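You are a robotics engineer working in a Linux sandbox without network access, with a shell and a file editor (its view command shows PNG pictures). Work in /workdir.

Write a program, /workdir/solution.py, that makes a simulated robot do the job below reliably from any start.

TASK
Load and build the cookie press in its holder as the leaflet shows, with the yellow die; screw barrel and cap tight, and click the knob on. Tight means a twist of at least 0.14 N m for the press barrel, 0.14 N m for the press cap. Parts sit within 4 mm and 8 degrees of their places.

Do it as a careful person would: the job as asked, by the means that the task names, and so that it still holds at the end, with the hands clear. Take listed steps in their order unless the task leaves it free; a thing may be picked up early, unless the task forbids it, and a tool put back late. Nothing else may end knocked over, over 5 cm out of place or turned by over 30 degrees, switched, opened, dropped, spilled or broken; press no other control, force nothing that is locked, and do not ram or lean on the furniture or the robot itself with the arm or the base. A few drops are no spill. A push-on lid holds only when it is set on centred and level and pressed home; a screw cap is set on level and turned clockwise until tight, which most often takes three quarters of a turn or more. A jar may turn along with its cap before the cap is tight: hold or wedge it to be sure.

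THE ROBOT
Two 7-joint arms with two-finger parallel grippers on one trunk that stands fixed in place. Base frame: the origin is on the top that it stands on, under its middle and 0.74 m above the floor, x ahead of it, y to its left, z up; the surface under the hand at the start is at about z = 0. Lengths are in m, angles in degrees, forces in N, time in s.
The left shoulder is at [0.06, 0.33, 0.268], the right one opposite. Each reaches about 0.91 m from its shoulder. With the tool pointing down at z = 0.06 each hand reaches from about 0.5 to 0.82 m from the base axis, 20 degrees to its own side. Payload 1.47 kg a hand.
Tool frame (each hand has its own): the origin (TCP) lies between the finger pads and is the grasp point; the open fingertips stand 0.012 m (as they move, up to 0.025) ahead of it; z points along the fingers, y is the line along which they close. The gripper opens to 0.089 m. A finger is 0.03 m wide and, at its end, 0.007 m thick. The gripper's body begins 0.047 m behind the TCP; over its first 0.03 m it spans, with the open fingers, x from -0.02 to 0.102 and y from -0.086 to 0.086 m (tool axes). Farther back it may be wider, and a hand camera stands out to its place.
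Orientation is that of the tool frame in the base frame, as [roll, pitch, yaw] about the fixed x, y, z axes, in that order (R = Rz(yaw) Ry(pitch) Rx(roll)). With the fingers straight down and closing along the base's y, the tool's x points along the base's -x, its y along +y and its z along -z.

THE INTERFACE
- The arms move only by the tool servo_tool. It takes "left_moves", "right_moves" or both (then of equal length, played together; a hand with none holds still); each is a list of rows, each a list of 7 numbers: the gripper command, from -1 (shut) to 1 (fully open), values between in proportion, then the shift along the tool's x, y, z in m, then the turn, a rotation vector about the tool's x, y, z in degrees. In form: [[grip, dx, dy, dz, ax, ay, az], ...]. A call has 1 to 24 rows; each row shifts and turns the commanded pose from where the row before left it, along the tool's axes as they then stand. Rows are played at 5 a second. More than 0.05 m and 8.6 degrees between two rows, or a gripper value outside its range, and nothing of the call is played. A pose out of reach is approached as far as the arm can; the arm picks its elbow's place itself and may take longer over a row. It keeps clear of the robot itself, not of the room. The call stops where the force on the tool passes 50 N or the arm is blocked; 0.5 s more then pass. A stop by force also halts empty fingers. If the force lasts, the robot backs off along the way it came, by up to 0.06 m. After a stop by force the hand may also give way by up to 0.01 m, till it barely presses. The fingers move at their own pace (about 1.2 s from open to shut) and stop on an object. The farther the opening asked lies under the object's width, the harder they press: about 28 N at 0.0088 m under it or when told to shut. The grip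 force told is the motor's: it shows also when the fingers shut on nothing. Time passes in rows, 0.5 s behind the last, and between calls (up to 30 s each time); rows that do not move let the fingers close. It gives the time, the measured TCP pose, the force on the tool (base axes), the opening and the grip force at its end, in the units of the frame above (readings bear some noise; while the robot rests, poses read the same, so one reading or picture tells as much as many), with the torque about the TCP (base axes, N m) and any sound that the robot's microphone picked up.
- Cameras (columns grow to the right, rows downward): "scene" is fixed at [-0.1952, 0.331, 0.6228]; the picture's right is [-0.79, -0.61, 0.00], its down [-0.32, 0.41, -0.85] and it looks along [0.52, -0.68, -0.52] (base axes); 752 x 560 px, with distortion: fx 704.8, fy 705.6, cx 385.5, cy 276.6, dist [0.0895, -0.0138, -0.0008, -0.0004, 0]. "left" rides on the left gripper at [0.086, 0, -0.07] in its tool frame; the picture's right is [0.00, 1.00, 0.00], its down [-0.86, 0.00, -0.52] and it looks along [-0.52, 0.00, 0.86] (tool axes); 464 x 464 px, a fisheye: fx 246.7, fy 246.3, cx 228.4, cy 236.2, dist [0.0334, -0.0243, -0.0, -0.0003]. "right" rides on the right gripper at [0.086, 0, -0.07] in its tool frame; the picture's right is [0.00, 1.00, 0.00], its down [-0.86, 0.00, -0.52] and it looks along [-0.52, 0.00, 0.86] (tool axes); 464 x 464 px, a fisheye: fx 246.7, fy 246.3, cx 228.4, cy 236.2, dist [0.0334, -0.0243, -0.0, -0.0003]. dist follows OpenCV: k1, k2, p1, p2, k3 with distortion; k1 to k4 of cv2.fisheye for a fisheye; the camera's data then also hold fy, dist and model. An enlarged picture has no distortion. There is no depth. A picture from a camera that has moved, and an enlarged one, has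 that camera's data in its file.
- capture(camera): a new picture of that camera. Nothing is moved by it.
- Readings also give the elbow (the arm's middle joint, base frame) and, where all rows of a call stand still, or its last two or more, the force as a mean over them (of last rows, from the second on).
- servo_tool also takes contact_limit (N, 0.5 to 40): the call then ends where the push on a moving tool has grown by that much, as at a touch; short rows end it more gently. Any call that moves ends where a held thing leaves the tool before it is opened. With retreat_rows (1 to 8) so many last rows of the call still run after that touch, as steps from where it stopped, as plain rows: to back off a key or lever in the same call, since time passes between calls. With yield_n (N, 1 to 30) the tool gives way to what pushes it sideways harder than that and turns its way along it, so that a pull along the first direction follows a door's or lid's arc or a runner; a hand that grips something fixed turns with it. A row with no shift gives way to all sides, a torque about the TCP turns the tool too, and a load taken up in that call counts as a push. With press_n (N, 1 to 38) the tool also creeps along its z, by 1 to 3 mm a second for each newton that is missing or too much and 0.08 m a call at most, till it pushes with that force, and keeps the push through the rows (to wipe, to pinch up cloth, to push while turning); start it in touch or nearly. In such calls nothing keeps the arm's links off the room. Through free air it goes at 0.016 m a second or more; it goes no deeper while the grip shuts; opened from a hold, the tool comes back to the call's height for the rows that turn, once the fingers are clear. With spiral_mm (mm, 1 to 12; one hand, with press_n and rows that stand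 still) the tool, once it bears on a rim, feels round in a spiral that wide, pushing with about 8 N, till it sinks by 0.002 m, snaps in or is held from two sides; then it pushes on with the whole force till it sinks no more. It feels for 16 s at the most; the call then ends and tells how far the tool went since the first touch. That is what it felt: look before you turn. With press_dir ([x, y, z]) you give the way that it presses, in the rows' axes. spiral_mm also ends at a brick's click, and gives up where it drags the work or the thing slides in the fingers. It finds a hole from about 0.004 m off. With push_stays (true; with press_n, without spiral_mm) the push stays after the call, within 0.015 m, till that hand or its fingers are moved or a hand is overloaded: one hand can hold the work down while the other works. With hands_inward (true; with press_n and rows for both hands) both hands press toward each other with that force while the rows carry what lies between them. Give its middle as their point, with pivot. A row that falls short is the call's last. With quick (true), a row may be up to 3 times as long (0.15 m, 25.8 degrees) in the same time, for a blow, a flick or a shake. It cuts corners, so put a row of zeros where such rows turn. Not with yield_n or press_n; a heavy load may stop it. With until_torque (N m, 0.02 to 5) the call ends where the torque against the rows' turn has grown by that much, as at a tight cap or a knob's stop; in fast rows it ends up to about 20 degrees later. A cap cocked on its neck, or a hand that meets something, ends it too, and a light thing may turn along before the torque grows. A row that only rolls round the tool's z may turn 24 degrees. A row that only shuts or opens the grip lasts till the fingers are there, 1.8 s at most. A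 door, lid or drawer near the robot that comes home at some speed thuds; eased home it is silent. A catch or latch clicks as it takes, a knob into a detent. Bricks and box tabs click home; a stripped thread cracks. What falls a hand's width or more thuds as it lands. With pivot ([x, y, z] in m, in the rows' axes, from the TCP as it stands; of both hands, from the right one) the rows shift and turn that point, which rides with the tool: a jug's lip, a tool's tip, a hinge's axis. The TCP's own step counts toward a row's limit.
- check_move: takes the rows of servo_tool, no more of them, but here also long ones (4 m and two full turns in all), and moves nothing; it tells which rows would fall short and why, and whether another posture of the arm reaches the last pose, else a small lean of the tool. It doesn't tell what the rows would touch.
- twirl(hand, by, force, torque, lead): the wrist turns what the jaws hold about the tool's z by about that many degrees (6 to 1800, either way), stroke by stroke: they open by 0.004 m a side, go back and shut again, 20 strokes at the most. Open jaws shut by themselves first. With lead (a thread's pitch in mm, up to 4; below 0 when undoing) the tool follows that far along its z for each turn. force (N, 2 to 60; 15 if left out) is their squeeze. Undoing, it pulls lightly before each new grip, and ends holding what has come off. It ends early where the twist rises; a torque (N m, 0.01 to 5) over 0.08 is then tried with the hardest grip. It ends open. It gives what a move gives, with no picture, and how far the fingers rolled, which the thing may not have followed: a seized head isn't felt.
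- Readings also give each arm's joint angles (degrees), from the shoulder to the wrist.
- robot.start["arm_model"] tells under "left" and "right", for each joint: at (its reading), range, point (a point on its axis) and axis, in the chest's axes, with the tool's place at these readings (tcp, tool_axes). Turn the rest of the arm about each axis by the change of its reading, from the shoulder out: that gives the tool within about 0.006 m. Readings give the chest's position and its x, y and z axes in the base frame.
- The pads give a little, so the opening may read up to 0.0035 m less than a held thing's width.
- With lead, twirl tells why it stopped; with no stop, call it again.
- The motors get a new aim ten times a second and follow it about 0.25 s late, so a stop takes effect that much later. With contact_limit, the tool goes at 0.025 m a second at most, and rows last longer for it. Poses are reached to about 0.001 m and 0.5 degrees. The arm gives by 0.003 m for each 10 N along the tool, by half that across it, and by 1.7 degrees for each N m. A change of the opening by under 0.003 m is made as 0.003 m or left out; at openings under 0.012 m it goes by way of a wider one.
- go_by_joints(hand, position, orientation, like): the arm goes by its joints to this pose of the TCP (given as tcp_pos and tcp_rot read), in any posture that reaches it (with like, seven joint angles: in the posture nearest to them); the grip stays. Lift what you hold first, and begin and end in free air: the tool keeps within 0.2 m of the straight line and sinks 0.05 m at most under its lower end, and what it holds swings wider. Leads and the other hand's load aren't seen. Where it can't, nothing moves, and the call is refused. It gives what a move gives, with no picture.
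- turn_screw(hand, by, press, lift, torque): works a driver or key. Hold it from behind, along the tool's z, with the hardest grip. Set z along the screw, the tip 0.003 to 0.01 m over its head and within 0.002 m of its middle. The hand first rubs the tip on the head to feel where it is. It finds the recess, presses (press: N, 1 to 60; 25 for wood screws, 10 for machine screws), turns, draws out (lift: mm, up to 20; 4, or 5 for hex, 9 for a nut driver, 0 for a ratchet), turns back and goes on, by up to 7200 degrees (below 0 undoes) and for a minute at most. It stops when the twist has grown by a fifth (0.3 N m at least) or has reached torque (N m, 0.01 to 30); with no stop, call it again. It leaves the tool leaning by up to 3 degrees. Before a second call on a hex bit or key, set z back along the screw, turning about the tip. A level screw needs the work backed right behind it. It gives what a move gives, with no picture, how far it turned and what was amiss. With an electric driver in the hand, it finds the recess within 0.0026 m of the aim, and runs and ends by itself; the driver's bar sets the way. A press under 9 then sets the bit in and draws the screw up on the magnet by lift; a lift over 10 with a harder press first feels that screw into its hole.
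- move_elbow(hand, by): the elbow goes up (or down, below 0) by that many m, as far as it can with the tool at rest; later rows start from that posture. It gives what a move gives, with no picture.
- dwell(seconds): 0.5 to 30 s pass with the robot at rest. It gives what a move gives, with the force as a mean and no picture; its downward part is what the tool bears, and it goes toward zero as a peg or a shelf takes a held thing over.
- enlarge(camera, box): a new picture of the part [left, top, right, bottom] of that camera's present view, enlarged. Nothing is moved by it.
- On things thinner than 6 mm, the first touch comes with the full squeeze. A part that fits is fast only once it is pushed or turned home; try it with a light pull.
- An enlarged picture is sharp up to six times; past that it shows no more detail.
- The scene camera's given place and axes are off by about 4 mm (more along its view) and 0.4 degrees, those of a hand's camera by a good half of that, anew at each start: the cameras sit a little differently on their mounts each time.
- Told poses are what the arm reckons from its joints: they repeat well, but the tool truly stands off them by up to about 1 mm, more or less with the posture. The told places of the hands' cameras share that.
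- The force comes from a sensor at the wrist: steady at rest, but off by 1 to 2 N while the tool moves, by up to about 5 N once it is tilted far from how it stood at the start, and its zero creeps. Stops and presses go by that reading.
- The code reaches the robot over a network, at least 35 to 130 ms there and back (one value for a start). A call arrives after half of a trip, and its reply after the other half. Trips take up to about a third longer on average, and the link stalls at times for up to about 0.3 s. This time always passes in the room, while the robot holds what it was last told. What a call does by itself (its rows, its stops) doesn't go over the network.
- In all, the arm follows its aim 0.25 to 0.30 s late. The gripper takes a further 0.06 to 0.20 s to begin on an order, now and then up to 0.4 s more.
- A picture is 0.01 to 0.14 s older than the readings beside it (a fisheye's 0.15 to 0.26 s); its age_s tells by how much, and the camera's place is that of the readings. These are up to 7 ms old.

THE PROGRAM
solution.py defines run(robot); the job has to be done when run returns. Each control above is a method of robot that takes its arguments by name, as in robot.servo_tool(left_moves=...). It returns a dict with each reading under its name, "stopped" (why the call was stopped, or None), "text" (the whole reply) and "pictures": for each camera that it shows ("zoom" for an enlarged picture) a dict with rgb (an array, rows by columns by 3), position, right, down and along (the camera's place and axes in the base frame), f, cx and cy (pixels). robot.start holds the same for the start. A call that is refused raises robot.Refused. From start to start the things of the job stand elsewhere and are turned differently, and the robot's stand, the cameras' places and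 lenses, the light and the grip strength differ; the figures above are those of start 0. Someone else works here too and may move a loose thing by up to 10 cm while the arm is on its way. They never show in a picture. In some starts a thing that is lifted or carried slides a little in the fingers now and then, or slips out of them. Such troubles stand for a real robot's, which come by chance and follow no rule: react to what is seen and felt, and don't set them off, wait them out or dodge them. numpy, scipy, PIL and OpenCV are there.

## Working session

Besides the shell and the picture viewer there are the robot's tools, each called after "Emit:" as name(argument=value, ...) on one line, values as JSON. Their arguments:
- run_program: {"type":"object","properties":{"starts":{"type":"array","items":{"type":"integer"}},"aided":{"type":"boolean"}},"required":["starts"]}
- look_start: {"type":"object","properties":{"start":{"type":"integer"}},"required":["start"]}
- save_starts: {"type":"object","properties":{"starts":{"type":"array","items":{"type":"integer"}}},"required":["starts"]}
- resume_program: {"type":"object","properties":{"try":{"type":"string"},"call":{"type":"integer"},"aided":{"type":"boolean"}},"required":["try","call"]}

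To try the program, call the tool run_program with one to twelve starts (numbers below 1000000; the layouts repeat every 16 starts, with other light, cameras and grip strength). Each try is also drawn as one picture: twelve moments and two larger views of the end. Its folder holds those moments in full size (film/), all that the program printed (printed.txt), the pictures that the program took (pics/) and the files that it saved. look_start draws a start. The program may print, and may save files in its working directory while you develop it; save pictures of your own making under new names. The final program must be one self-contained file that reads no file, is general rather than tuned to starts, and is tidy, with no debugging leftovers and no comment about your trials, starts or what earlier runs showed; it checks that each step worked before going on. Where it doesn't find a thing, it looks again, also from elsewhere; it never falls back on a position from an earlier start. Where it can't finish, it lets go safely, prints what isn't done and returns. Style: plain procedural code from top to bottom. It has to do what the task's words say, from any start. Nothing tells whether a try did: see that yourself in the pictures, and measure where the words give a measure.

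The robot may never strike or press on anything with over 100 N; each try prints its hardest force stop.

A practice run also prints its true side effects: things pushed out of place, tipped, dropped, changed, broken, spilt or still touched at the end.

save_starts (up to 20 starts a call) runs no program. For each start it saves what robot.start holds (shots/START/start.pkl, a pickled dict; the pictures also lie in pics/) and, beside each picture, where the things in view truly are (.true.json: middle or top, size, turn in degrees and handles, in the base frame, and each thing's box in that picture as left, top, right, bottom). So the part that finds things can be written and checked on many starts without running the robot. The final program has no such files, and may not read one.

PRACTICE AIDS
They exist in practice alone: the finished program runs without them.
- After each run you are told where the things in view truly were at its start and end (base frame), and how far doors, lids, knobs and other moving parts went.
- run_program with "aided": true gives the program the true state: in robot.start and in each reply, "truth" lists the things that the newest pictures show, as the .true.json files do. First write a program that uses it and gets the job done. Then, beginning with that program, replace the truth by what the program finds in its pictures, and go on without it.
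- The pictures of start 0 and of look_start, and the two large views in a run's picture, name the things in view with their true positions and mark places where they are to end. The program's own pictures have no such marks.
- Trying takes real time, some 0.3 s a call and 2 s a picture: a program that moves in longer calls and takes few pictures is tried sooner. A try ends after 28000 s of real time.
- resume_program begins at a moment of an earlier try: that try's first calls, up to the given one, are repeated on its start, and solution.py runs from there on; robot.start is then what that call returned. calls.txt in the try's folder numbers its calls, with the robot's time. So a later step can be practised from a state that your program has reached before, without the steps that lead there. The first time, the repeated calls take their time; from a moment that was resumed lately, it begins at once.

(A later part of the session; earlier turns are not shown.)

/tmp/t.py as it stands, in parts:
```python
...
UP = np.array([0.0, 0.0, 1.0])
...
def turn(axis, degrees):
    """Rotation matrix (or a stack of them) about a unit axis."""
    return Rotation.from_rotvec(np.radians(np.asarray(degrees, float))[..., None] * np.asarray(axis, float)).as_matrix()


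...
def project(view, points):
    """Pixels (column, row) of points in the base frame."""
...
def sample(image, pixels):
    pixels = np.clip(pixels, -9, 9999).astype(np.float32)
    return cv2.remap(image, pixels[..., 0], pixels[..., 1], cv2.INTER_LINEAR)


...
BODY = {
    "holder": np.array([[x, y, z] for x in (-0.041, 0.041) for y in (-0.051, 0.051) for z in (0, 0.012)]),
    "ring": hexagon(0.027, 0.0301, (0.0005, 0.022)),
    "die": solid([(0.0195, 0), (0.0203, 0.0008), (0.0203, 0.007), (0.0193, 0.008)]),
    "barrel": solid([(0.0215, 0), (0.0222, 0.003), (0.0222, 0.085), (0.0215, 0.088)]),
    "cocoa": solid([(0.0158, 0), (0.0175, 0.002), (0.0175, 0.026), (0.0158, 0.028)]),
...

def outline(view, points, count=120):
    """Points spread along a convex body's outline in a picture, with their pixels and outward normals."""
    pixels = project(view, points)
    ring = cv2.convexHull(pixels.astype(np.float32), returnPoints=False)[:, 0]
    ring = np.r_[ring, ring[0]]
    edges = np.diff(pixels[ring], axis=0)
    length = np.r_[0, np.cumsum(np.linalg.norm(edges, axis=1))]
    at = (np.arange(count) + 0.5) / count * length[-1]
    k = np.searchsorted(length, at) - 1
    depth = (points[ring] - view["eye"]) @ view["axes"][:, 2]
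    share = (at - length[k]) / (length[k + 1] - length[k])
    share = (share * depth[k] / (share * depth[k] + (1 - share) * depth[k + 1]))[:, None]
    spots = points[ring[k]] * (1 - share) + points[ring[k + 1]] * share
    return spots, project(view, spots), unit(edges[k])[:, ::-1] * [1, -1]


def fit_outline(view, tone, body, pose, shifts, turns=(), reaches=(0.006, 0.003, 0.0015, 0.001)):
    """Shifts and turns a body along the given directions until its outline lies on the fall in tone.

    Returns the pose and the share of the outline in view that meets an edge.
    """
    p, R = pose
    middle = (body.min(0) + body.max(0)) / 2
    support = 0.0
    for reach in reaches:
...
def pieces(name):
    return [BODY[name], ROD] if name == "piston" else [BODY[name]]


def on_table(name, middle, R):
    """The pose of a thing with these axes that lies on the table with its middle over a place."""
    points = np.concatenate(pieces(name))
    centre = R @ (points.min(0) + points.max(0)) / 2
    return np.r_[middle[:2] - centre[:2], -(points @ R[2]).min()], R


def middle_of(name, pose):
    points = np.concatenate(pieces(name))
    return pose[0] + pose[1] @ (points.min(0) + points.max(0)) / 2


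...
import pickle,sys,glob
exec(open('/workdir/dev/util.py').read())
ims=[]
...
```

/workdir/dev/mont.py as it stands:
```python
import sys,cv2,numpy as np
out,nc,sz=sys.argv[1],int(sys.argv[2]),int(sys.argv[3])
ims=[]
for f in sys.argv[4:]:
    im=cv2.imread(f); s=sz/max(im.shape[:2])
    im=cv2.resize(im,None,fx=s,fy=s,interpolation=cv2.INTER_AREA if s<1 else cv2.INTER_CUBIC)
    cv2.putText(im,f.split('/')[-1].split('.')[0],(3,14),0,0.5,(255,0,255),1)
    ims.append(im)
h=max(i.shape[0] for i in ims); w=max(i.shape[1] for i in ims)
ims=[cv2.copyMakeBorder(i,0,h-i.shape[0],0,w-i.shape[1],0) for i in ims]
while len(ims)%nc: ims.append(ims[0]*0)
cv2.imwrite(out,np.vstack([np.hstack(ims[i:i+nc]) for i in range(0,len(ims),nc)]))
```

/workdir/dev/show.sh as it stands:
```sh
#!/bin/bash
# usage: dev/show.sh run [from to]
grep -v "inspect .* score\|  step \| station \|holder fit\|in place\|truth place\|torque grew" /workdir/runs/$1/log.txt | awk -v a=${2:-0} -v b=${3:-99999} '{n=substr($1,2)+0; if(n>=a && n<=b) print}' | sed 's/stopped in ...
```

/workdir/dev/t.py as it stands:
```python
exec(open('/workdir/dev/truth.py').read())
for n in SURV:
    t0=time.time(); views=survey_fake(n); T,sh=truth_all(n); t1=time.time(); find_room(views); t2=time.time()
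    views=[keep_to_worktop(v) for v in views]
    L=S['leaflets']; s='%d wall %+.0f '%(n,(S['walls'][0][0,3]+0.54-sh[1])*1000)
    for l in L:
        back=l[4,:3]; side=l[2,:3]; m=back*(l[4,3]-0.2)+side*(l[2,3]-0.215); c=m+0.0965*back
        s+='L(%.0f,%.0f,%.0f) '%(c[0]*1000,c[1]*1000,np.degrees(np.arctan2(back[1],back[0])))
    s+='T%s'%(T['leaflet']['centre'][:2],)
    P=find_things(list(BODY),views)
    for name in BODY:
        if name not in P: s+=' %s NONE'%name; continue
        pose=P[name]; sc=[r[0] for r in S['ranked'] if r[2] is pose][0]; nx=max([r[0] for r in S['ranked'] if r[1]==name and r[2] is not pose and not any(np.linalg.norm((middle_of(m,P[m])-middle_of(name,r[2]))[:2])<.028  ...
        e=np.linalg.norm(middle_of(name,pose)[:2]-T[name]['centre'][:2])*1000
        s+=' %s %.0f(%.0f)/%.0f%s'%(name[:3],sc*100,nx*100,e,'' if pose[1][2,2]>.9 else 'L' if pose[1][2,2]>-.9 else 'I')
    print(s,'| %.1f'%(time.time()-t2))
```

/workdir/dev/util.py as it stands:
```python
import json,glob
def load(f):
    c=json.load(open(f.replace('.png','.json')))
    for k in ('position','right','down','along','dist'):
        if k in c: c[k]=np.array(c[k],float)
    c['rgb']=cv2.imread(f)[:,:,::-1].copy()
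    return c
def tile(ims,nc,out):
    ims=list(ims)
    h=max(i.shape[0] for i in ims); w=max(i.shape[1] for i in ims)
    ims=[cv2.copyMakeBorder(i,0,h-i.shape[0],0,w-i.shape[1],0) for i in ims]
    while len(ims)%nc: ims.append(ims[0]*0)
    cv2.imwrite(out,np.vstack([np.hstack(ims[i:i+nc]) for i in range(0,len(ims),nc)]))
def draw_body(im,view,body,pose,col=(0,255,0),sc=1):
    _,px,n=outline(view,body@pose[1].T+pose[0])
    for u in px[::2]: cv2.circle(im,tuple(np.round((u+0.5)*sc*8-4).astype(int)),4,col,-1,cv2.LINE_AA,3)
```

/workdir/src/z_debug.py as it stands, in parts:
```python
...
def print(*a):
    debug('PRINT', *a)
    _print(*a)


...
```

```bash
cd /workdir && W=175 dev/show.sh 021_start1 50 204; echo; W=175 dev/show.sh 021_start5 50 290
```

```text
[51] things cap 386 -359 1; die 305 -336 1; vanilla 230 -229 1; barrel 467 -186 0; piston 298 -491 1; ring 217 -120 1; cocoa 419 -475 1; knob 394 -95 1;
[51] ==== ring 81.4
[51] pick ring right lean -0 [ 34. -38.  20. 164.  16.  54. 113.]
[54]    truth inspect ring error [-0.6  1.8 -0.3] tilt 0 yaw -14.0 
[60] missed r [0.2153, -0.1186, 0.0406] yaw -74.2 F [0.0, 0.3, -0.1] Tz 0.0 w 0.07 0.0 STOP21 
[60] PRINT Missed the ring
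[61] ==== ring 97.7
[61] PRINT Looking for the ring
[86] things cap 387 -359 1; die 306 -336 1; vanilla 230 -228 1; barrel 467 -186 0; piston 298 -491 1; ring 264 -71 1; cocoa 419 -475 1; knob 394 -95 1;
[86] pick ring left lean -0 [ 63.   3.   0. 129.  -0.  48. 111.]
[89]    truth inspect ring error [-4.4 -3.6 -0.3] tilt 0 yaw -14.0 
[100] gripped l [0.2585, -0.0743, 0.034] yaw 46.5 F [-0.2, 0.4, -0.4] Tz -0.01 w 0.0539 27.6  
[103] hold ring slid [-0.   -0.   -6.55] turned 31.8 support 0.11
[103]    truth hold ring error [0.  6.5 7.6] tilt 0 yaw -150.0 true slide [6.5 0.  1.1]
[109] lowered ring to 21.5 l [0.3275, -0.1898, 0.055] yaw -89.7 F [-0.2, 0.2, 0.3] Tz -0.01 w 0.0539 27.2 STOP15 
[114] lowered ring to 21.0 l [0.3282, -0.1875, 0.0545] yaw -89.8 F [-1.0, 0.9, -0.3] Tz -0.02 w 0.0539 27.8 STOP4  
[119] lowered ring to 20.8 l [0.3282, -0.1875, 0.0543] yaw -89.8 F [-0.4, 0.2, -0.1] Tz -0.02 w 0.0539 27.3 STOP4  
[125] lowered ring to 21.6 l [0.3262, -0.1884, 0.0551] yaw -90.2 F [-0.1, -0.3, 0.4] Tz 0.0 w 0.0539 27.6 STOP4  
[130] lowered ring to 21.3 l [0.3261, -0.1909, 0.0548] yaw -89.7 F [-0.6, -0.5, -0.1] Tz -0.02 w 0.0539 27.8 STOP4  
[135] lowered ring to 21.4 l [0.3284, -0.1917, 0.0549] yaw -89.7 F [-0.3, 0.0, 0.6] Tz -0.01 w 0.0539 26.7 STOP5  
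[140] lowered ring to 21.3 l [0.3287, -0.191, 0.0548] yaw -89.8 F [-0.5, 0.1, 0.5] Tz -0.02 w 0.0539 27.4 STOP5  
[145] lowered ring to 18.7 l [0.3282, -0.1856, 0.0522] yaw -89.8 F [-0.4, 0.7, -0.4] Tz -0.01 w 0.0539 27.4 STOP5  
[148] lowered ring to 20.6 l [0.3268, -0.1865, 0.0541] yaw -89.9 F [-0.2, 0.7, -0.3] Tz -0.02 w 0.0539 28.0 STOP5  
[154] lowered ring to 21.3 l [0.3251, -0.1897, 0.0548] yaw -89.9 F [0.0, -0.4, 0.0] Tz 0.0 w 0.0539 27.5 STOP5  
[159] lowered ring to 21.2 l [0.3264, -0.1928, 0.0547] yaw -89.8 F [-0.3, 0.2, 0.1] Tz 0.0 w 0.0539 27.6 STOP5  
[164] lowered ring to 21.5 l [0.3291, -0.1919, 0.055] yaw -89.8 F [0.1, -0.1, 0.5] Tz 0.01 w 0.0539 27.6 STOP5  
[169] lowered ring to 21.5 l [0.3304, -0.19, 0.055] yaw -89.9 F [0.3, 0.2, -0.2] Tz -0.01 w 0.0539 27.5 STOP5  
[172] hold ring slid [ 0.02 -0.01  5.37] turned -0.1 support 0.40
[172]    truth hold ring error [ 1.4  6.8 -4.5] tilt 0 yaw -160.0 true slide [6.9 0.2 0.9]
[174] set down 1.1 l [0.2108, -0.13, 0.0341] yaw -100.0 F [0.1, 0.0, -0.6] Tz 0.0 w 0.0539 27.4 STOP14 
[176] ==== ring 234.9
[176] pick ring left lean -0 [ 72.   9.   0. 122.  -0.  49. -28.]
[179]    truth inspect ring error [ 0.5  0.8 -0.3] tilt 0 yaw -160.0 
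[190] gripped l [0.2094, -0.1347, 0.0333] yaw -100.0 F [-0.1, 0.0, -0.4] Tz 0.0 w 0.0539 27.4  
[193] hold ring slid [-0.   -0.    0.57] turned -0.7 support 0.90
[193]    truth hold ring error [-0.2  1.4 -1. ] tilt 0 yaw -150.0 true slide [ 1.4 -0.2 -0.4]
[199] lowered ring to 12.0 l [0.3277, -0.1891, 0.0455] yaw -89.9 F [0.3, 0.2, 0.2] Tz -0.02 w 0.0539 27.2 STOP21 
[204] felt ring 0.3 l [0.3283, -0.1898, 0.0577] yaw -89.9 F [-0.3, 0.2, 0.3] Tz 0.0 w 0.0441 0.1 STOP14 

[51] things cap 358 -429 1; die 181 -309 1; vanilla 280 -399 1; barrel 301 -72 0; piston 453 -330 1; cocoa 459 -259 1; knob 442 -39 1; ring 189 -70 1;
[51] ==== ring 80.9
[51] pick ring right lean -0 [ 63. -29.  -0. 160.   0.  49. 123.]
[55]    truth inspect ring error [ 0.3 -0.3 -0.3] tilt 0 yaw -123.0 
[66] gripped r [0.1894, -0.0709, 0.0326] yaw -63.6 F [0.0, -0.4, -0.3] Tz -0.01 w 0.054 27.9  
[70] hold ring slid [ 0.01 -0.   -2.44] turned 3.0 support 0.58
[70]    truth hold ring error [-0.7 -0.5  1.3] tilt 1 yaw 29.0 true slide [ 0.5  0.7 -1.1]
[76] lowered ring to 16.6 r [0.3281, -0.1903, 0.0501] yaw 90.0 F [-0.4, -0.4, 0.5] Tz -0.01 w 0.054 27.6 STOP17 
[82] lowered ring to 23.4 r [0.3301, -0.1894, 0.0569] yaw 89.7 F [-0.1, -0.6, -0.2] Tz -0.01 w 0.054 27.7 STOP3 
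[87] lowered ring to 20.4 r [0.3276, -0.1893, 0.0539] yaw 90.0 F [-0.2, -0.3, -0.1] Tz 0.01 w 0.054 27.3 STOP4 
[93] lowered ring to 20.5 r [0.3268, -0.1899, 0.054] yaw 90.0 F [0.7, -1.1, -0.3] Tz 0.01 w 0.054 27.5 STOP5 
[99] lowered ring to 16.5 r [0.3272, -0.1913, 0.05] yaw 90.0 F [0.4, 0.2, 0.5] Tz 0.01 w 0.054 28.0 STOP7 
[105] lowered ring to 21.7 r [0.3282, -0.1918, 0.0552] yaw 90.0 F [-0.5, 0.0, 0.0] Tz -0.01 w 0.054 27.5 STOP4 
[110] lowered ring to 22.0 r [0.3291, -0.19, 0.0555] yaw 90.0 F [-0.4, -0.4, -0.1] Tz -0.01 w 0.054 27.3 STOP4 
[114] lowered ring to 24.2 r [0.3297, -0.1881, 0.0577] yaw 90.0 F [-0.8, -0.8, 0.5] Tz -0.01 w 0.054 27.5 STOP3 
[119] lowered ring to 22.7 r [0.3274, -0.1878, 0.0562] yaw 90.0 F [-0.2, -0.4, 0.0] Tz 0.0 w 0.054 27.7 STOP4 
[124] lowered ring to 21.6 r [0.3259, -0.1895, 0.0551] yaw 90.0 F [0.4, -0.4, -0.2] Tz 0.0 w 0.054 26.9 STOP4 
[129] lowered ring to 22.6 r [0.3268, -0.1927, 0.0561] yaw 89.8 F [0.6, 1.5, 0.7] Tz 0.01 w 0.054 28.0 STOP4 
[134] lowered ring to 23.0 r [0.3288, -0.1925, 0.0565] yaw 89.8 F [-1.1, -0.1, -0.1] Tz -0.01 w 0.054 27.5 STOP3 
[139] lowered ring to 23.0 r [0.3298, -0.1908, 0.0565] yaw 89.8 F [-0.9, -0.2, 0.2] Tz 0.01 w 0.054 27.4 STOP3 
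[142] hold ring slid [-0.02  0.01  4.3 ] turned 2.1 support 0.73
[142]    truth hold ring error [-1.1 -0.4  0.4] tilt 1 yaw 0.0 true slide [0.9 0.7 4.7]
[144] set down 5.0 r [0.3302, -0.3196, 0.038] yaw 60.1 F [-0.5, -0.4, 0.1] Tz 0.0 w 0.054 27.5 STOP12 
[146] ==== ring 187.2
[146] pick ring right lean -0 [  2. -34.   0. 163.   0.  51. -58.]
[149]    truth inspect ring error [-2.8 -5.4 -0.3] tilt 0 yaw 0.0 
[149] ==== ring 189.7
[149] pick ring right lean -0 [  1. -35.   0. 163.   0.  51. -59.]
[152]    truth inspect ring error [-2.9 -5.  -0.3] tilt 0 yaw 0.0 
[163] gripped r [0.328, -0.3253, 0.0335] yaw 59.6 F [-0.4, -0.4, 0.6] Tz -0.01 w 0.054 27.3  
[166] hold ring slid [ 0.   -0.    4.64] turned -1.3 support 0.31
[166]    truth hold ring error [-0.5 -5.5 -4.3] tilt 0 yaw 30.0 true slide [5.5 0.5 0.4]
[172] lowered ring to 21.1 r [0.3283, -0.1897, 0.0546] yaw 89.9 F [-0.5, -0.1, 0.7] Tz 0.0 w 0.054 27.1 STOP15 
[177] lowered ring to 21.0 r [0.3304, -0.1892, 0.0545] yaw 89.9 F [-0.4, -0.3, 0.4] Tz 0.0 w 0.054 27.3 STOP5 
[182] lowered ring to 21.0 r [0.3282, -0.1892, 0.0545] yaw 89.5 F [-0.5, 0.2, 0.2] Tz 0.0 w 0.054 27.7 STOP4 
[187] lowered ring to 20.9 r [0.3277, -0.1893, 0.0544] yaw 90.0 F [0.0, -0.2, 0.2] Tz 0.0 w 0.054 27.6 STOP5 
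[193] lowered ring to 20.7 r [0.3269, -0.191, 0.0542] yaw 89.6 F [-0.5, -0.1, 0.5] Tz 0.0 w 0.054 27.3 STOP5 
[199] lowered ring to 20.7 r [0.3273, -0.1915, 0.0542] yaw 89.7 F [-0.9, -0.5, 0.3] Tz 0.01 w 0.054 27.2 STOP5 
[205] lowered ring to 20.6 r [0.3289, -0.1922, 0.0541] yaw 89.9 F [-0.7, -0.8, 0.7] Tz -0.01 w 0.054 27.3 STOP4 
[211] lowered ring to 21.1 r [0.3297, -0.1875, 0.0546] yaw 90.0 F [0.1, -0.1, 0.0] Tz 0.0 w 0.054 27.4 STOP4 
[216] lowered ring to 20.9 r [0.3267, -0.1882, 0.0544] yaw 90.0 F [-0.5, -0.1, 0.1] Tz -0.01 w 0.054 27.8 STOP4 
[222] lowered ring to 20.8 r [0.3259, -0.1901, 0.0543] yaw 90.0 F [-0.4, -0.2, 0.8] Tz 0.01 w 0.054 27.5 STOP5 
[228] lowered ring to 19.4 r [0.3263, -0.1935, 0.0529] yaw 89.9 F [-0.3, -0.9, -0.1] Tz -0.01 w 0.054 27.3 STOP5 
[232] lowered ring to 18.9 r [0.3291, -0.1939, 0.0524] yaw 89.7 F [-0.6, -0.2, 0.4] Tz 0.0 w 0.054 27.3 STOP4 
[238] lowered ring to 20.9 r [0.331, -0.1901, 0.0544] yaw 89.7 F [0.0, 0.0, 0.4] Tz 0.0 w 0.054 27.6 STOP5 
[241] hold ring slid [-0.01  0.01  5.38] turned -3.2 support 0.38
[241]    truth hold ring error [-3.4 -5.4 -5.6] tilt 0 yaw 0.0 true slide [ 6.4  0.2 -0.2]
[243] set down 0.5 r [0.3306, -0.32, 0.0335] yaw 60.0 F [-0.7, -0.5, -0.1] Tz 0.0 w 0.054 28.1 STOP15 
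[245] ==== ring 292.7
[245] pick ring right lean -0 [  2. -34.   0. 163.   0.  51. -58.]
[248]    truth inspect ring error [-2.  -5.4 -0.3] tilt 0 yaw 0.0 
[259] gripped r [0.3317, -0.3197, 0.0333] yaw 59.6 F [-0.2, -0.3, 0.7] Tz 0.0 w 0.054 27.6  
[262] hold ring slid [-0.02 -0.01  4.33] turned -2.4 support 0.32
[262]    truth hold ring error [-1.  -5.2 -4.1] tilt 0 yaw 30.0 true slide [5.2 1.  0.3]
[268] lowered ring to 19.7 r [0.3281, -0.1904, 0.0532] yaw 89.9 F [-1.6, -0.2, 1.4] Tz 0.02 w 0.054 26.7 STOP16 
[274] lowered ring to 26.5 r [0.3299, -0.1897, 0.06] yaw 90.0 F [-2.4, 0.0, 1.8] Tz 0.03 w 0.054 26.8 STOP2 
[278] STOPPED servo_tool STOP1held thing left the tool; the commanded pose is now the measured one
[279] lowered ring to 38.2 r [0.3421, -0.1885, 0.0716] yaw 89.6 F [-0.6, -0.4, 0.8] Tz 0.01 w 0.0 20.3 STOP2 
[279] PRINT The ring has slipped out
[283] PRINT Not fitted: ring, die, barrel, cocoa, vanilla, piston, cap, knob
```

```bash
cd /workdir && W=175 dev/show.sh 021_start3 50 240
```

```text
[51] things cap 315 -176 1; die 420 -227 1; vanilla 466 -483 1; barrel 440 -350 0; piston 274 -413 1; ring 362 -458 1; cocoa 196 -367 1; knob 138 -422 1;
[51] ==== ring 81.0
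[51] pick ring right lean -0 [-23. -20.   0. 153.   0.  47. 157.]
[54]    truth inspect ring error [ 0.9  1.  -0.3] tilt 0 yaw 60.0 
[65] gripped r [0.3621, -0.4568, 0.0332] yaw -179.9 F [-0.2, -0.5, -0.1] Tz 0.01 w 0.054 26.9  
[68] hold ring slid [0.   0.   1.45] turned -0.8 support 0.48
[68]    truth hold ring error [-0.6  0.6 -2. ] tilt 0 yaw -150.0 true slide [ 0.9  0.2 -0.5]
[74] lowered ring to 15.4 r [0.3275, -0.2897, 0.0489] yaw -29.9 F [-0.5, 0.1, -0.5] Tz -0.01 w 0.054 27.0 STOP17 
[80] lowered ring to 17.9 r [0.3293, -0.2884, 0.0514] yaw -30.0 F [-1.1, -1.4, 0.5] Tz -0.03 w 0.054 26.6 STOP7 
[86] lowered ring to 17.0 r [0.328, -0.2881, 0.0505] yaw -29.9 F [-0.2, -0.7, -0.1] Tz -0.02 w 0.054 27.1 STOP6 
[92] lowered ring to 16.5 r [0.3271, -0.2882, 0.05] yaw -29.9 F [0.6, -0.9, 0.0] Tz 0.01 w 0.054 27.5 STOP7 
[98] lowered ring to 11.5 r [0.3267, -0.2896, 0.045] yaw -29.9 F [0.2, -0.4, 0.1] Tz 0.0 w 0.054 27.2 STOP10 
[103] felt ring 0.1 r [0.3288, -0.2893, 0.0575] yaw -29.9 F [0.2, 0.1, 1.0] Tz 0.0 w 0.0439 0.2 STOP14 
[107] ==== die 154.4
[107] pick die right lean -0 [ 16. -10.  -0. 145.   0.  45.  31.]
[111]    truth inspect die error [-0.   0.3  0. ] tilt 0 yaw -25.0 
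[118] gripped r [0.4204, -0.2259, 0.0271] yaw -15.0 F [-0.7, -0.4, 2.6] Tz 0.0 w 0.0408 27.3  
[121] hold die slid [0.   0.   0.74] turned 0.5 support 0.80
[121]    truth hold die error [-0.2  0.1 -0.5] tilt 0 yaw -9.0 true slide [0.2 0.1 0.2]
[127] lowered die to 31.3 r [0.3281, -0.2895, 0.0581] yaw 0.1 F [-0.2, 0.0, 0.5] Tz 0.01 w 0.0408 27.7 STOP16 
[132] felt die 0.0 r [0.3286, -0.2887, 0.0483] yaw 0.1 F [0.3, -0.3, 0.4] Tz 0.01 w 0.0 22.1 STOP13 
[136] ==== barrel 196.9
[136] pick barrel right lean -0 [ -3. -10.  -0. 143.   0.  47. -18.]
[140]    truth inspect barrel error [0.4 0.5 0.2] tilt 90 yaw -164.0 
[151] gripped r [0.4386, -0.3497, 0.0363] yaw 15.4 F [0.3, -0.5, 0.1] Tz 0.0 w 0.0449 27.0  
[154] hold barrel slid [-0.    0.    1.66] turned -0.6 support 0.60
[154]    truth hold barrel error [ 0.   0.1 -1. ] tilt 90 yaw 49.0 true slide [0.  0.1 0.7]
[156] set down 0.7 r [0.3901, -0.4106, 0.0364] yaw 0.2 F [0.3, 0.0, 0.5] Tz 0.01 w 0.0449 27.2 STOP15 
[158] pick barrel right lean 30 [-10.   7.   0. 123.  -5.  79.  -8.]
[161]    truth inspect barrel error [-0.3  0.9  0.2] tilt 90 yaw -180.0 
[169] gripped r [0.3973, -0.4099, 0.033] yaw 0.6 F [1.7, -1.3, -0.2] Tz -0.09 w 0.0451 27.4  
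[173] hold barrel slid [-2.85 -0.01  1.65] turned -1.9 support 0.90
[173]    truth hold barrel error [-0.2  0.5 -3. ] tilt 180 yaw 0.0 true slide [-0.4 -0.5 -0.1]
[175] set down 0.3 r [0.2312, -0.2106, 0.0508] yaw -179.9 F [2.7, -2.0, -0.2] Tz -0.25 w 0.0451 27.5 STOP15 
[177] pick barrel left lean -0 [ 49.  22.  28.  98. -12.  62.   6.]
[186]    truth inspect barrel error [-0.3 -0.1  0. ] tilt 180 yaw 0.0 
[197] gripped l [0.2206, -0.2109, 0.0788] yaw -74.8 F [0.1, 0.3, 2.6] Tz 0.0 w 0.0449 27.2  
[201] hold barrel slid [-0.   -0.   -0.45] turned 0.8 support 0.61
[201]    truth hold barrel error [-0.6  0.7  0.8] tilt 179 yaw 59.0 true slide [0.8 0.5 0.3]
[203] lowered barrel to 25.7 l [0.328, -0.2899, 0.104] yaw -14.9 F [-0.5, -0.2, -0.4] Tz 0.0 w 0.0449 26.7  
[203] PRINT The barrel's thread doesn't take; turning it end for end
[206] hold barrel slid [ 0.01 -0.    3.34] turned 9.2 support 0.60
[206]    truth hold barrel error [-2.1  1.3 -2.4] tilt 172 yaw 53.0 true slide [2.4 0.5 0.9]
[208] set down 2.9 l [0.2207, -0.2106, 0.0812] yaw -20.0 F [-0.5, 0.0, 0.8] Tz 0.0 w 0.0449 27.5 STOP14 
[210] ==== barrel 318.3
[210] pick barrel left lean 45 [  53.   11.   15.  126. -113.    4.  -67.]
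[215]    truth inspect barrel error [-0.4 -2.7  0. ] tilt 180 yaw 53.0 
[215] pick barrel left lean 45 [  53.   12.   14.  125. -112.    3.  -69.]
[218]    truth inspect barrel error [-0.2 -2.7  0. ] tilt 180 yaw 53.0 
[222] gripped l [0.2256, -0.2095, 0.0515] yaw 115.0 F [-1.1, -0.3, 1.2] Tz 0.12 w 0.0451 27.4  
[224] PRINT Refused: it found no way there; nothing moved
[225] PRINT Refused: it found no way there; nothing moved
[226] PRINT Refused: it found no way there; nothing moved
[226] ==== barrel 345.0
[226] ==== barrel 345.0
[231] hold barrel slid [-0.  -0.   2.5] turned 7.9 support 0.43
[231]    truth hold barrel error [ 1.2 -0.3 -4.2] tilt 135 yaw 110.0 true slide [ 1.2  0.3 -1.7]
[233] set down -1.4 l [0.2209, -0.2101, 0.0559] yaw 179.9 F [-0.8, -0.5, 0.2] Tz 0.01 w 0.0451 27.1 STOP16 
[237] PRINT Not fitted: barrel, cocoa, vanilla, piston, cap, knob
```

```bash
cd /workdir && python3 dev/mont.py v/a.png 4 390 runs/021_start1/d{089_inspect,103_hold,172_hold}_ring.jpg runs/021_start5/d{149_inspect,248_inspect,070_hold,142_hold}_ring.jpg runs/021_start3/d068_hold_ring.jpg
```

```text
(no output)
```

View /workdir/v/a.png

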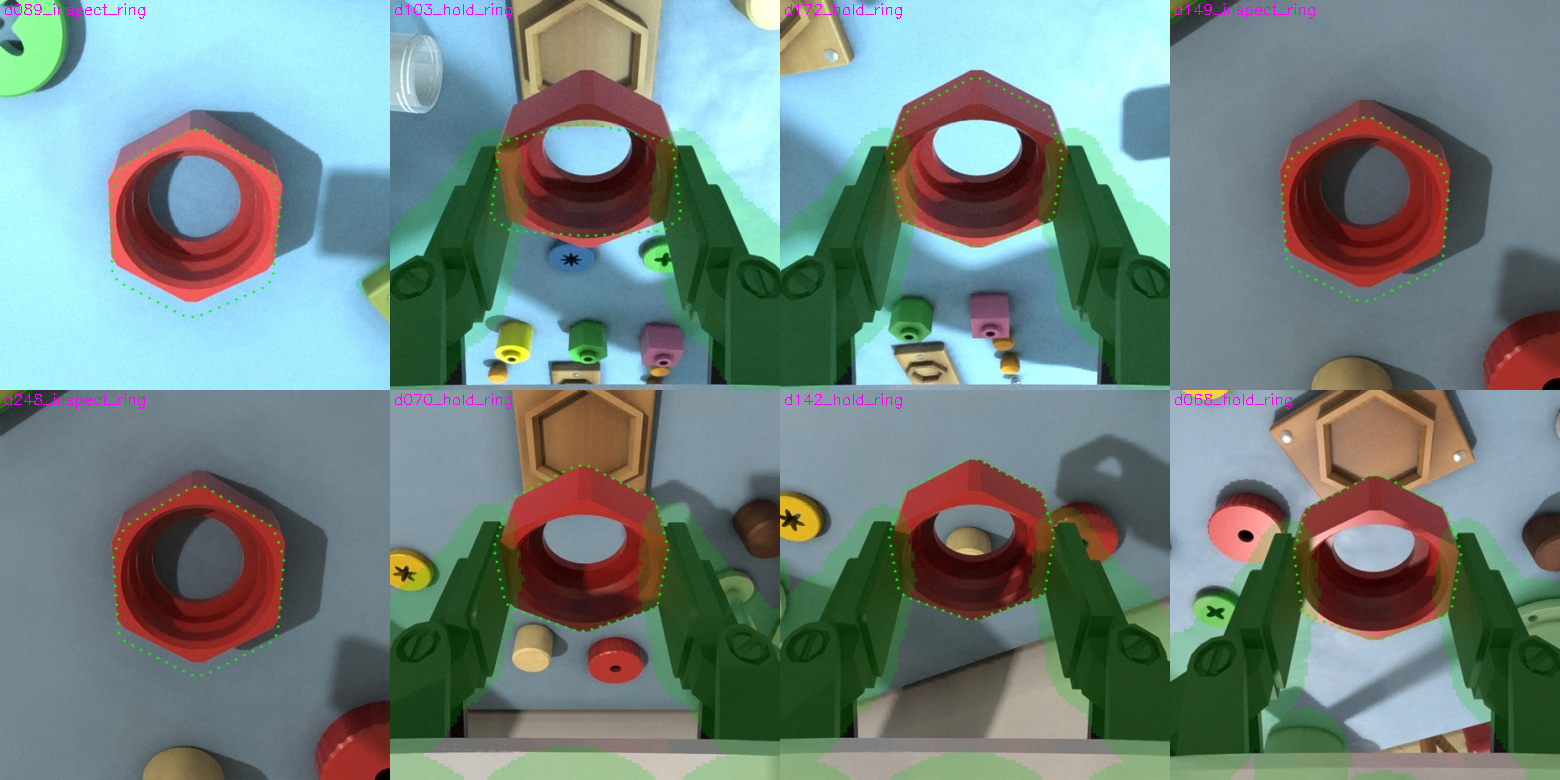

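```bash
cd /workdir && python3 - <<'E'
p='/workdir/src/e_fit.py'; s=open(p).read()
old=s[s.index("def fit_outline("):]
new='''def edge_tensor(view):
    """The products (xx, xy, yy) of a picture's colour gradients; hue counts more than shading."""
    levels = cv2.GaussianBlur(np.log(view["rgb"].astype(np.float32) + 12), (0, 0), 1.6)
    levels = levels - 0.55 * levels.mean(2, keepdims=True)
    down, right = np.gradient(levels, axis=(0, 1))
    tensor = np.stack([np.sum(a * b, 2) for a, b in ((right, right), (right, down), (down, down))], -1)
    return tensor / np.median(tensor[..., 0] + tensor[..., 2])


def edge_strength(view, pixels, normals):
    """How strong the edges are that run across the normals at these pixels, in units of the grain."""
    if "edges" not in view:
        view["edges"] = edge_tensor(view)
    xx, xy, yy = np.moveaxis(sample(view["edges"], pixels), -1, 0)
    across = np.maximum(xx * normals[..., 0] ** 2 + 2 * xy * normals[..., 0] * normals[..., 1] + yy * normals[..., 1] ** 2, 0)
    return np.maximum(np.sqrt(across) - 1.5 * np.sqrt(np.maximum(xx + yy - across, 0)), 0)


def fit_outline(view, bodies, pose, shifts, turns=(), reach=0.008):
    """Shifts and turns a thing along the given directions until its outline lies on edges of the picture.

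    A coarse search over all places within reach comes first. Returns the pose and the share of the
    outline in view that meets an edge.
    """
    p, R = pose
    middle = (bodies[0].min(0) + bodies[0].max(0)) / 2
    count = len(shifts) + len(turns)
    support = 0.0
    for span, searching in ((reach, True), (0.003, True), (0.001, False), (0.0007, False)):
        spots, pixels, normals = outline(view, [body @ R.T + p for body in bodies])
        centre = p + R @ middle
        scale = np.linalg.norm(project(view, centre + 0.001 * view["axes"][:, 0]) - project(view, centre)) / 0.001
        seen = sample(view["clear"], pixels[None])[0] > 0.9
        if seen.sum() < 20:
            return pose, 0.0
        spots, pixels, normals = spots[seen], pixels[seen], normals[seen]
        motions = [np.broadcast_to(d, spots.shape) for d in shifts] + [np.cross(a, spots - centre) / 0.03 for a in turns]
        flow = np.stack([project(view, spots + 1e-4 * m) - pixels for m in motions]) / 1e-4
        if searching:
            tries = np.stack(np.meshgrid(*[np.linspace(-span, span, 21)] * count), -1).reshape(-1, count)
            strength = edge_strength(view, pixels + np.tensordot(tries, flow, 1), normals)
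            change = tries[np.argmax(np.mean(strength / (strength + 3), 1) - 4 * np.linalg.norm(tries, axis=1))]
        else:
            steps = np.arange(-int(span * scale) - 1, int(span * scale) + 1.1, 0.25)
            strength = edge_strength(view, pixels[:, None] + normals[:, None] * steps[:, None], normals[:, None])
            best = np.argmax(strength, axis=1)
            miss, peak = steps[best] / scale, strength.max(1) * (best > 0) * (best < len(steps) - 1)
            J = np.sum(flow * normals, 2).T / scale
            change = np.zeros(count)
            for width in (0.001, 0.0005, 0.0004, 0.0003):
                weight = peak / (peak + 3) / (1 + ((miss - J @ change) / width) ** 2) ** 2
                change = np.linalg.solve((J.T * weight) @ J + 0.1 * np.eye(count), (J.T * weight) @ miss)
            support = np.mean((np.abs(miss - J @ change) < max(0.0005, 1 / scale)) & (peak > 2.5))
        spin = sum((c / 0.03 * np.asarray(a) for c, a in zip(change[len(shifts):], turns)), np.zeros(3))
        R = Rotation.from_rotvec(spin).as_matrix() @ R
        p = centre + change[:len(shifts)] @ np.array(shifts) - R @ middle
    return (p, R), support
'''
s=s.replace(old,new)
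s=s.replace('''def outline(view, points, count=120):
    """Points spread''','''def convex_outline(view, points, count):
    """Points spread''')
s=s.replace('''def edge_tensor(''','''def outline(view, bodies):
    """The outline of a thing that is made of convex bodies: points, pixels and outward normals."""
    spots, pixels, normals = (np.concatenate(column) for column in zip(*(convex_outline(view, body, 120 // len(bodies)) for body in bodies)))
    return spots, pixels, normals


def edge_tensor(''')
open(p,'w').write(s)
E
cat > dev/t7.py <<'E'
import pickle,sys,glob,time
exec(open('/workdir/dev/util.py').read())
np.set_printoptions(precision=1,suppress=True,linewidth=170)
rng=np.random.default_rng(0)
mode=sys.argv[1]; names=sys.argv[2].split(',') if len(sys.argv)>2 else list(BODY)
ims=[]; 
for name in names:
  rows=[]
  for f in sorted(glob.glob(f'/workdir/runs/0[12][0-9]_*/d*_{mode}_{name}.pkl')):
    d=pickle.load(open(f,'rb')); t=d.get('truth')
    if not t: continue
    v=dict(d['view'],rgb=d['rgb'],clear=d['clear'].astype(np.float32)); c=np.array(t['centre'])
    t0=time.time()
    if mode=='inspect':
        if np.linalg.norm(middle_of(name,d['pose'])-c)>0.015: continue
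        R=d['pose'][1]; turns=[UP] if name=='ring' or abs(R[2,2])<0.9 else []
        if turns: R=turn(UP,rng.uniform(-7,7))@R
        pose,sup=fit_outline(v,pieces(name),on_table(name,c+rng.uniform(-0.005,0.005,3),R),np.eye(3)[:2],turns)
        err=(middle_of(name,pose)-c)[:2]*1000; ang=Rotation.from_matrix(pose[1]@d['pose'][1].T).as_rotvec(degrees=True)[2]
        row=np.r_[err,ang,sup*100]; bad=np.linalg.norm(err)>1.7 or sup<0.6
    else:
        p,R=d['tool']; ex=(p+R@d['held'][1][0],R@d['held'][1][1])
        pose,sup=fit_outline(v,pieces(name),ex,[R[:,0],R[:,2]],[R[:,1]])
        sl=R.T@(middle_of(name,pose)-middle_of(name,ex))*1000; ts=R.T@(c-middle_of(name,ex))*1000
        ang=Rotation.from_matrix(pose[1]@ex[1].T).as_rotvec(degrees=True)@R[:,1]
        row=np.r_[sl[0]-ts[0],sl[2]-ts[2],ang,sup*100]; bad=np.hypot(*row[:2])>2.5 or abs(ang)>3 or sup<0.5
    rows.append(row)
    if bad:
        print('  ',f[14:],row,t['tilt'],'' if mode=='inspect' else ts)
        im=v['rgb'][:,:,::-1].copy(); im[v['clear']==0]=im[v['clear']==0]*0.8+np.array([0,40,0])
        for u in outline(v,[b@pose[1].T+pose[0] for b in pieces(name)])[1]: cv2.circle(im,tuple(np.round(u*8).astype(int)),8,(0,255,0),-1,cv2.LINE_AA,3)
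        im=cv2.resize(im,(390,390)); cv2.putText(im,f[18:30],(3,14),0,0.5,(255,0,255),1); ims.append(im)
  if rows: rows=np.array(rows); print(name,len(rows),'mean',rows.mean(0),'std',rows.std(0),'min sup',rows[:,3].min().round(),'t %.2f'%(time.time()-t0))
if ims: tile(ims[:12],4,'/workdir/v/a.png')
E
cat src/[a-f]_*.py dev/t7.py > /tmp/t.py && python3 /tmp/t.py inspect
```

```text
   021_start1/d054_inspect_ring.pkl [-0.6  1.8 -0.1 99.2] 0 
ring 15 mean [-0.   0.2 -0.  97.8] std [0.6 1.  0.1 1.5] min sup 95.0 t 0.08
die 8 mean [ 0.2  0.   0.  85.9] std [0.7 0.7 0.  3.7] min sup 82.0 t 0.02
   019_start2/d354_inspect_barrel.pkl [ 0.1 -0.2 -0.7 58.3] 90 
   019_start2/d505_inspect_barrel.pkl [ 0.2 -0.8 -0.6 58.3] 90 
   019_start9/d102_inspect_barrel.pkl [ 0.  -0.2  0.  54.7] 0 
   020_start9/d102_inspect_barrel.pkl [-0.2  0.2  0.  57.9] 0 
   021_start0/d171_inspect_barrel.pkl [ 1.8 -1.8  1.3 62.5] 90 
   021_start0/d194_inspect_barrel.pkl [ 1.  -1.4  0.  69.2] 0 
   021_start3/d215_inspect_barrel.pkl [-0.3 -2.9  0.  62.1] 180 
   021_start3/d218_inspect_barrel.pkl [-0.  -2.5  0.  53.8] 180 
   021_start4/d119_inspect_barrel.pkl [-0.7  1.7  0.3 79.2] 90 
   021_start4/d267_inspect_barrel.pkl [-0.1  2.  -1.6 65. ] 90 
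   021_start4/d270_inspect_barrel.pkl [-0.2  1.8 -1.7 65. ] 90 
   021_start6/d234_inspect_barrel.pkl [ 2.3  1.1  0.  79.4] 180 
barrel 53 mean [ 0.1 -0.2 -0.2 66.8] std [0.6 1.  0.5 7.5] min sup 54.0 t 0.02
   021_start1/d364_inspect_cocoa.pkl [ 0.8  1.6  0.  94.2] 0 
cocoa 7 mean [ 0.7  0.4  0.  97.4] std [0.3 0.8 0.  1.7] min sup 94.0 t 0.02
vanilla 6 mean [ 0.3  0.2  0.  97.4] std [0.4 0.7 0.  2. ] min sup 94.0 t 0.02
piston 6 mean [ 0.1 -0.   0.  71.3] std [0.7 1.  0.  4.7] min sup 66.0 t 0.02
   021_start0/d357_inspect_cap.pkl [ 1.9 -0.9  0.  94.2] 0 
   021_start4/d435_inspect_cap.pkl [ 0.2  1.7  0.  93.5] 0 
cap 6 mean [ 0.4  0.4  0.  94.1] std [0.8 0.9 0.  2.1] min sup 92.0 t 0.02
   021_start0/d421_inspect_knob.pkl [ 1.6 -1.4  0.  95. ] 0 
   021_start0/d470_inspect_knob.pkl [ 1.8 -1.1  0.  62.5] 0 
   021_start1/d578_inspect_knob.pkl [-0.   2.1  0.  69.2] 0 
   021_start6/d541_inspect_knob.pkl [-0.3  1.8  0.  75.8] 0 
knob 9 mean [ 0.5  0.5  0.  73.9] std [0.7 1.2 0.  8.9] min sup 62.0 t 0.02
```

```bash
cd /workdir && python3 /tmp/t.py hold
```

```text
   021_start0/d077_hold_ring.pkl [-2.1  2.3 -2.  66.2] 0 [ 0.8  1.  -2. ]
   021_start3/d068_hold_ring.pkl [-1.9  3.  -2.  63.9] 0 [ 0.9  0.2 -0.5]
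   021_start5/d070_hold_ring.pkl [-3.3  2.3 -1.2 67.1] 1 [ 0.5  0.7 -1.1]
   021_start5/d166_hold_ring.pkl [-2.3  1.3 -0.8 63. ] 0 [5.5 0.5 0.4]
   021_start5/d241_hold_ring.pkl [-2.3  1.8 -2.  65.3] 0 [ 6.4  0.2 -0.2]
   021_start5/d262_hold_ring.pkl [-2.8  1.6 -1.3 66.7] 0 [5.2 1.  0.3]
ring 15 mean [-1.7  1.2 -1.  80.9] std [ 0.8  0.8  0.9 15.4] min sup 63.0 t 0.05
die 7 mean [-0.4  0.6  0.  86.3] std [ 1.   0.5  0.7 17.1] min sup 60.0 t 0.04
   019_start2/d158_hold_barrel.pkl [-1.2  0.   0.   0. ] 180 [ 1.2 -0.  -0. ]
   019_start2/d217_hold_barrel.pkl [ 5.3  3.7 -5.4 46.2] 90 [-0.6 -0.6  0.2]
   019_start9/d112_hold_barrel.pkl [-0.4 -0.2  1.7 45.5] 0 [-0.2  0.2  0.6]
   021_start1/d265_hold_barrel.pkl [-0.   0.3 -2.  40. ] 90 [-0.6  0.5  0.4]
   021_start1/d288_hold_barrel.pkl [-2.2  9.   7.5 44.2] 0 [ 0.1 -0.6  0.2]
   021_start1/d311_hold_barrel.pkl [-3.6 10.3  0.6 46.4] 0 [ 0.2  0.4 -0.6]
   021_start3/d154_hold_barrel.pkl [-0.8  2.7 -2.4 54.8] 90 [0.  0.1 0.7]
   021_start3/d206_hold_barrel.pkl [ 0.8 -0.8  5.8 76.9] 172 [2.4 0.5 0.9]
   021_start3/d231_hold_barrel.pkl [-0.7  1.5  3.8 55.2] 135 [ 1.2  0.3 -1.7]
   021_start4/d154_hold_barrel.pkl [ 2.7  7.   3.  15.9] 179 [-2.3  0.4 -0.4]
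   021_start6/d198_hold_barrel.pkl [-1.7 -0.5  0.   0. ] 180 [ 1.7 -0.3  0.5]
   021_start6/d217_hold_barrel.pkl [ 3.9 -1.2 -2.2 82.5] 180 [-0.3  0.2  0. ]
   021_start6/d226_hold_barrel.pkl [ 2.8 -1.2  1.1 82. ] 177 [ 1.2  0.3 -0.5]
   021_start6/d249_hold_barrel.pkl [-1.3 -0.1  0.  44.6] 90 [-1.5  0.2  0.2]
   021_start6/d276_hold_barrel.pkl [ 0.8 -3.5  0.8 62.7] 0 [ 0.5 -0.1 -0.7]
barrel 46 mean [ 0.3  0.2  0.7 65.8] std [ 1.5  2.6  2.1 21.5] min sup 0.0 t 0.04
   020_start9/d219_hold_cocoa.pkl [  0.2   1.  -13.4  78.9] 0 [0.2 0.8 0.1]
   021_start0/d286_hold_cocoa.pkl [  0.9   0.9 -13.3  83.6] 1 [-0.1  0.6 -0.2]
   021_start1/d380_hold_cocoa.pkl [-3.9  5.8 -7.3 91.7] 0 [-1.5 -0.   0.3]
   021_start1/d403_hold_cocoa.pkl [  1.6   1.2 -13.4  75.9] 1 [-0.7 -0.2  0.5]
   021_start4/d373_hold_cocoa.pkl [ 1.1  0.6 -6.5 69.2] 0 [-2.  -0.2 -0. ]
   021_start6/d376_hold_cocoa.pkl [  0.2   0.3 -12.4  85.5] 1 [0.4 0.4 1. ]
cocoa 6 mean [  0.    1.6 -11.1  80.8] std [1.8 1.9 3.  7.2] min sup 69.0 t 0.05
   020_start9/d247_hold_vanilla.pkl [  1.2   0.5 -14.6  86.2] 1 [-1.  -0.1  0.3]
   021_start0/d312_hold_vanilla.pkl [  1.5   0.4 -14.5  83.3] 0 [-1.6  0.1  0.7]
   021_start1/d437_hold_vanilla.pkl [  0.4  -0.5 -13.6  78.2] 0 [0.5 0.5 0.7]
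   021_start4/d399_hold_vanilla.pkl [ 1.1  1.1 -3.6 64.3] 0 [-0.2 -1.1 -0. ]
   021_start6/d406_hold_vanilla.pkl [-3.2  2.9 -9.9 90.6] 0 [1.2 1.  0.5]
   021_start6/d428_hold_vanilla.pkl [  0.7   0.3 -12.9  85.2] 0 [-0.3  0.1  0.8]
vanilla 6 mean [  0.3   0.8 -11.5  81.3] std [1.6 1.1 3.9 8.5] min sup 64.0 t 0.04
   020_start9/d280_hold_piston.pkl [-0.   7.3 -6.7 51.6] 0 [-0.2  0.3 -0.1]
   021_start0/d341_hold_piston.pkl [-1.8  5.6 -1.8 45.8] 0 [-0.5 -0.3 -0.7]
   021_start1/d468_hold_piston.pkl [-1.4  2.9  0.9 82.1] 0 [ 0.3  0.4 -1.3]
   021_start1/d490_hold_piston.pkl [-9.9  2.1 15.8 42.6] 0 [ 0.5  0.  -0.6]
   021_start4/d419_hold_piston.pkl [ 3.3  1.5 -5.7 40.7] 0 [-1.3 -0.9 -0.3]
   021_start6/d458_hold_piston.pkl [-9.4  4.8 12.5 51.7] 0 [0.4 0.3 0.9]
piston 6 mean [-3.2  4.   2.5 52.4] std [ 4.9  2.   8.6 13.9] min sup 41.0 t 0.05
   020_start9/d306_hold_cap.pkl [-2.1  2.1 -2.7 68.5] 1 [-0.   0.5  0. ]
   021_start0/d369_hold_cap.pkl [-2.5  2.4 -2.9 76.1] 0 [ 1.5 -0.4 -1.2]
cap 6 mean [-0.   0.9 -1.5 86.3] std [ 1.7  1.1  1.1 12.5] min sup 68.0 t 0.05
   020_start9/d399_hold_knob.pkl [-0.6 -0.4  0.   0. ] 0 [ 0.6 -0.1  0.4]
   021_start0/d484_hold_knob.pkl [-0.3 -0.5  0.   0. ] 1 [0.3 0.1 0.5]
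   021_start1/d634_hold_knob.pkl [-1.7 -0.1  0.   0. ] 0 [ 1.7 -0.2  0.1]
   021_start4/d552_hold_knob.pkl [ 2.9 -0.4 -1.7 84.6] 0 [ 0.6 -0.   0.4]
   021_start4/d606_hold_knob.pkl [-1.5 -0.2  0.   0. ] 0 [1.5 1.  0.2]
   021_start6/d601_hold_knob.pkl [-1.1 -0.9  0.   0. ] 0 [ 1.1 -0.1  0.9]
knob 9 mean [-0.  -0.3 -0.3 33.5] std [ 1.6  0.5  1.  37.8] min sup 0.0 t 0.01
```

View /workdir/v/a.png

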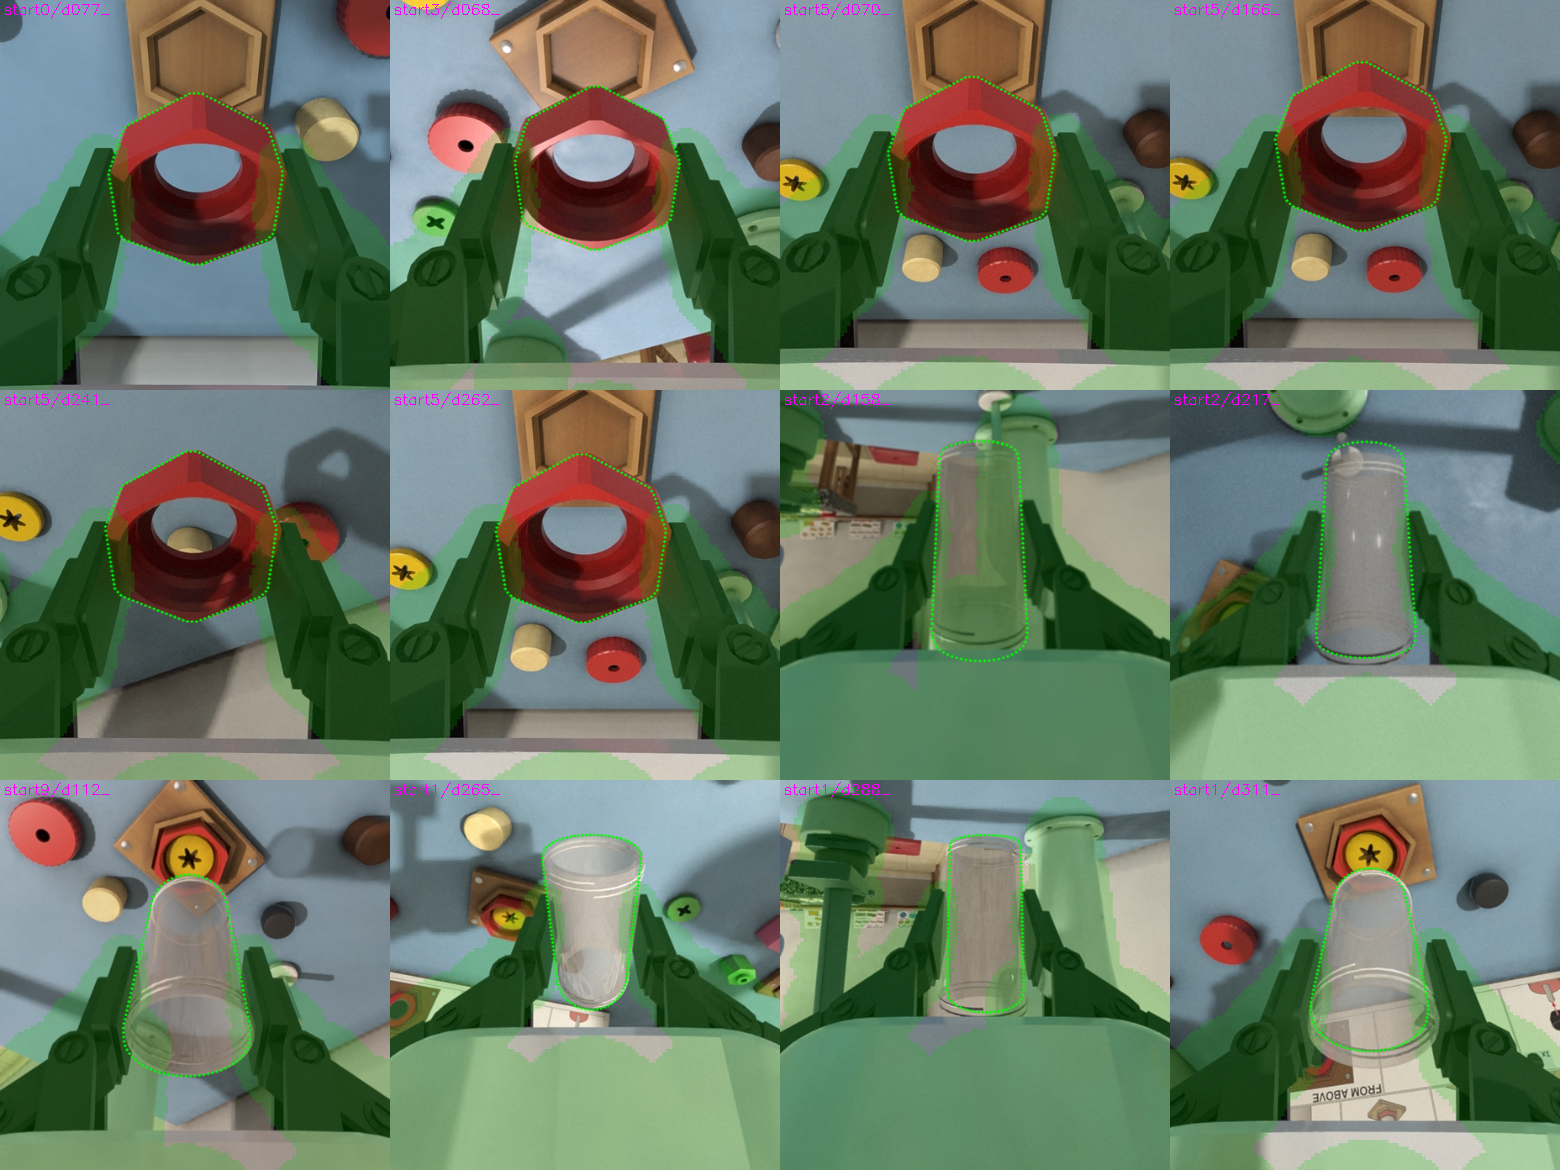

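```bash
cd /workdir && cat > solution.py <<'E'
def show(robot):
    r = robot.capture(camera="scene")
    print([(t["name"][6:], t["centre"], t["tilt"]) for t in r.get("truth", []) if t["name"] in ("press barrel", "press die", "press ring") and t["centre"][1] < -0.2])
def run(robot):
    show(robot)
    for k in range(7):
        r = robot.servo_tool(left_moves=[[-1, 0, 0, -0.001, 0, 0, 0]] * 2)
        print(r["left_tcp_pos"], r["left_wrist_force"], r["left_torque"], r["stopped"], r.get("heard"))
        if k % 2 == 0:
            show(robot)
E
```

```text
(no output)
```

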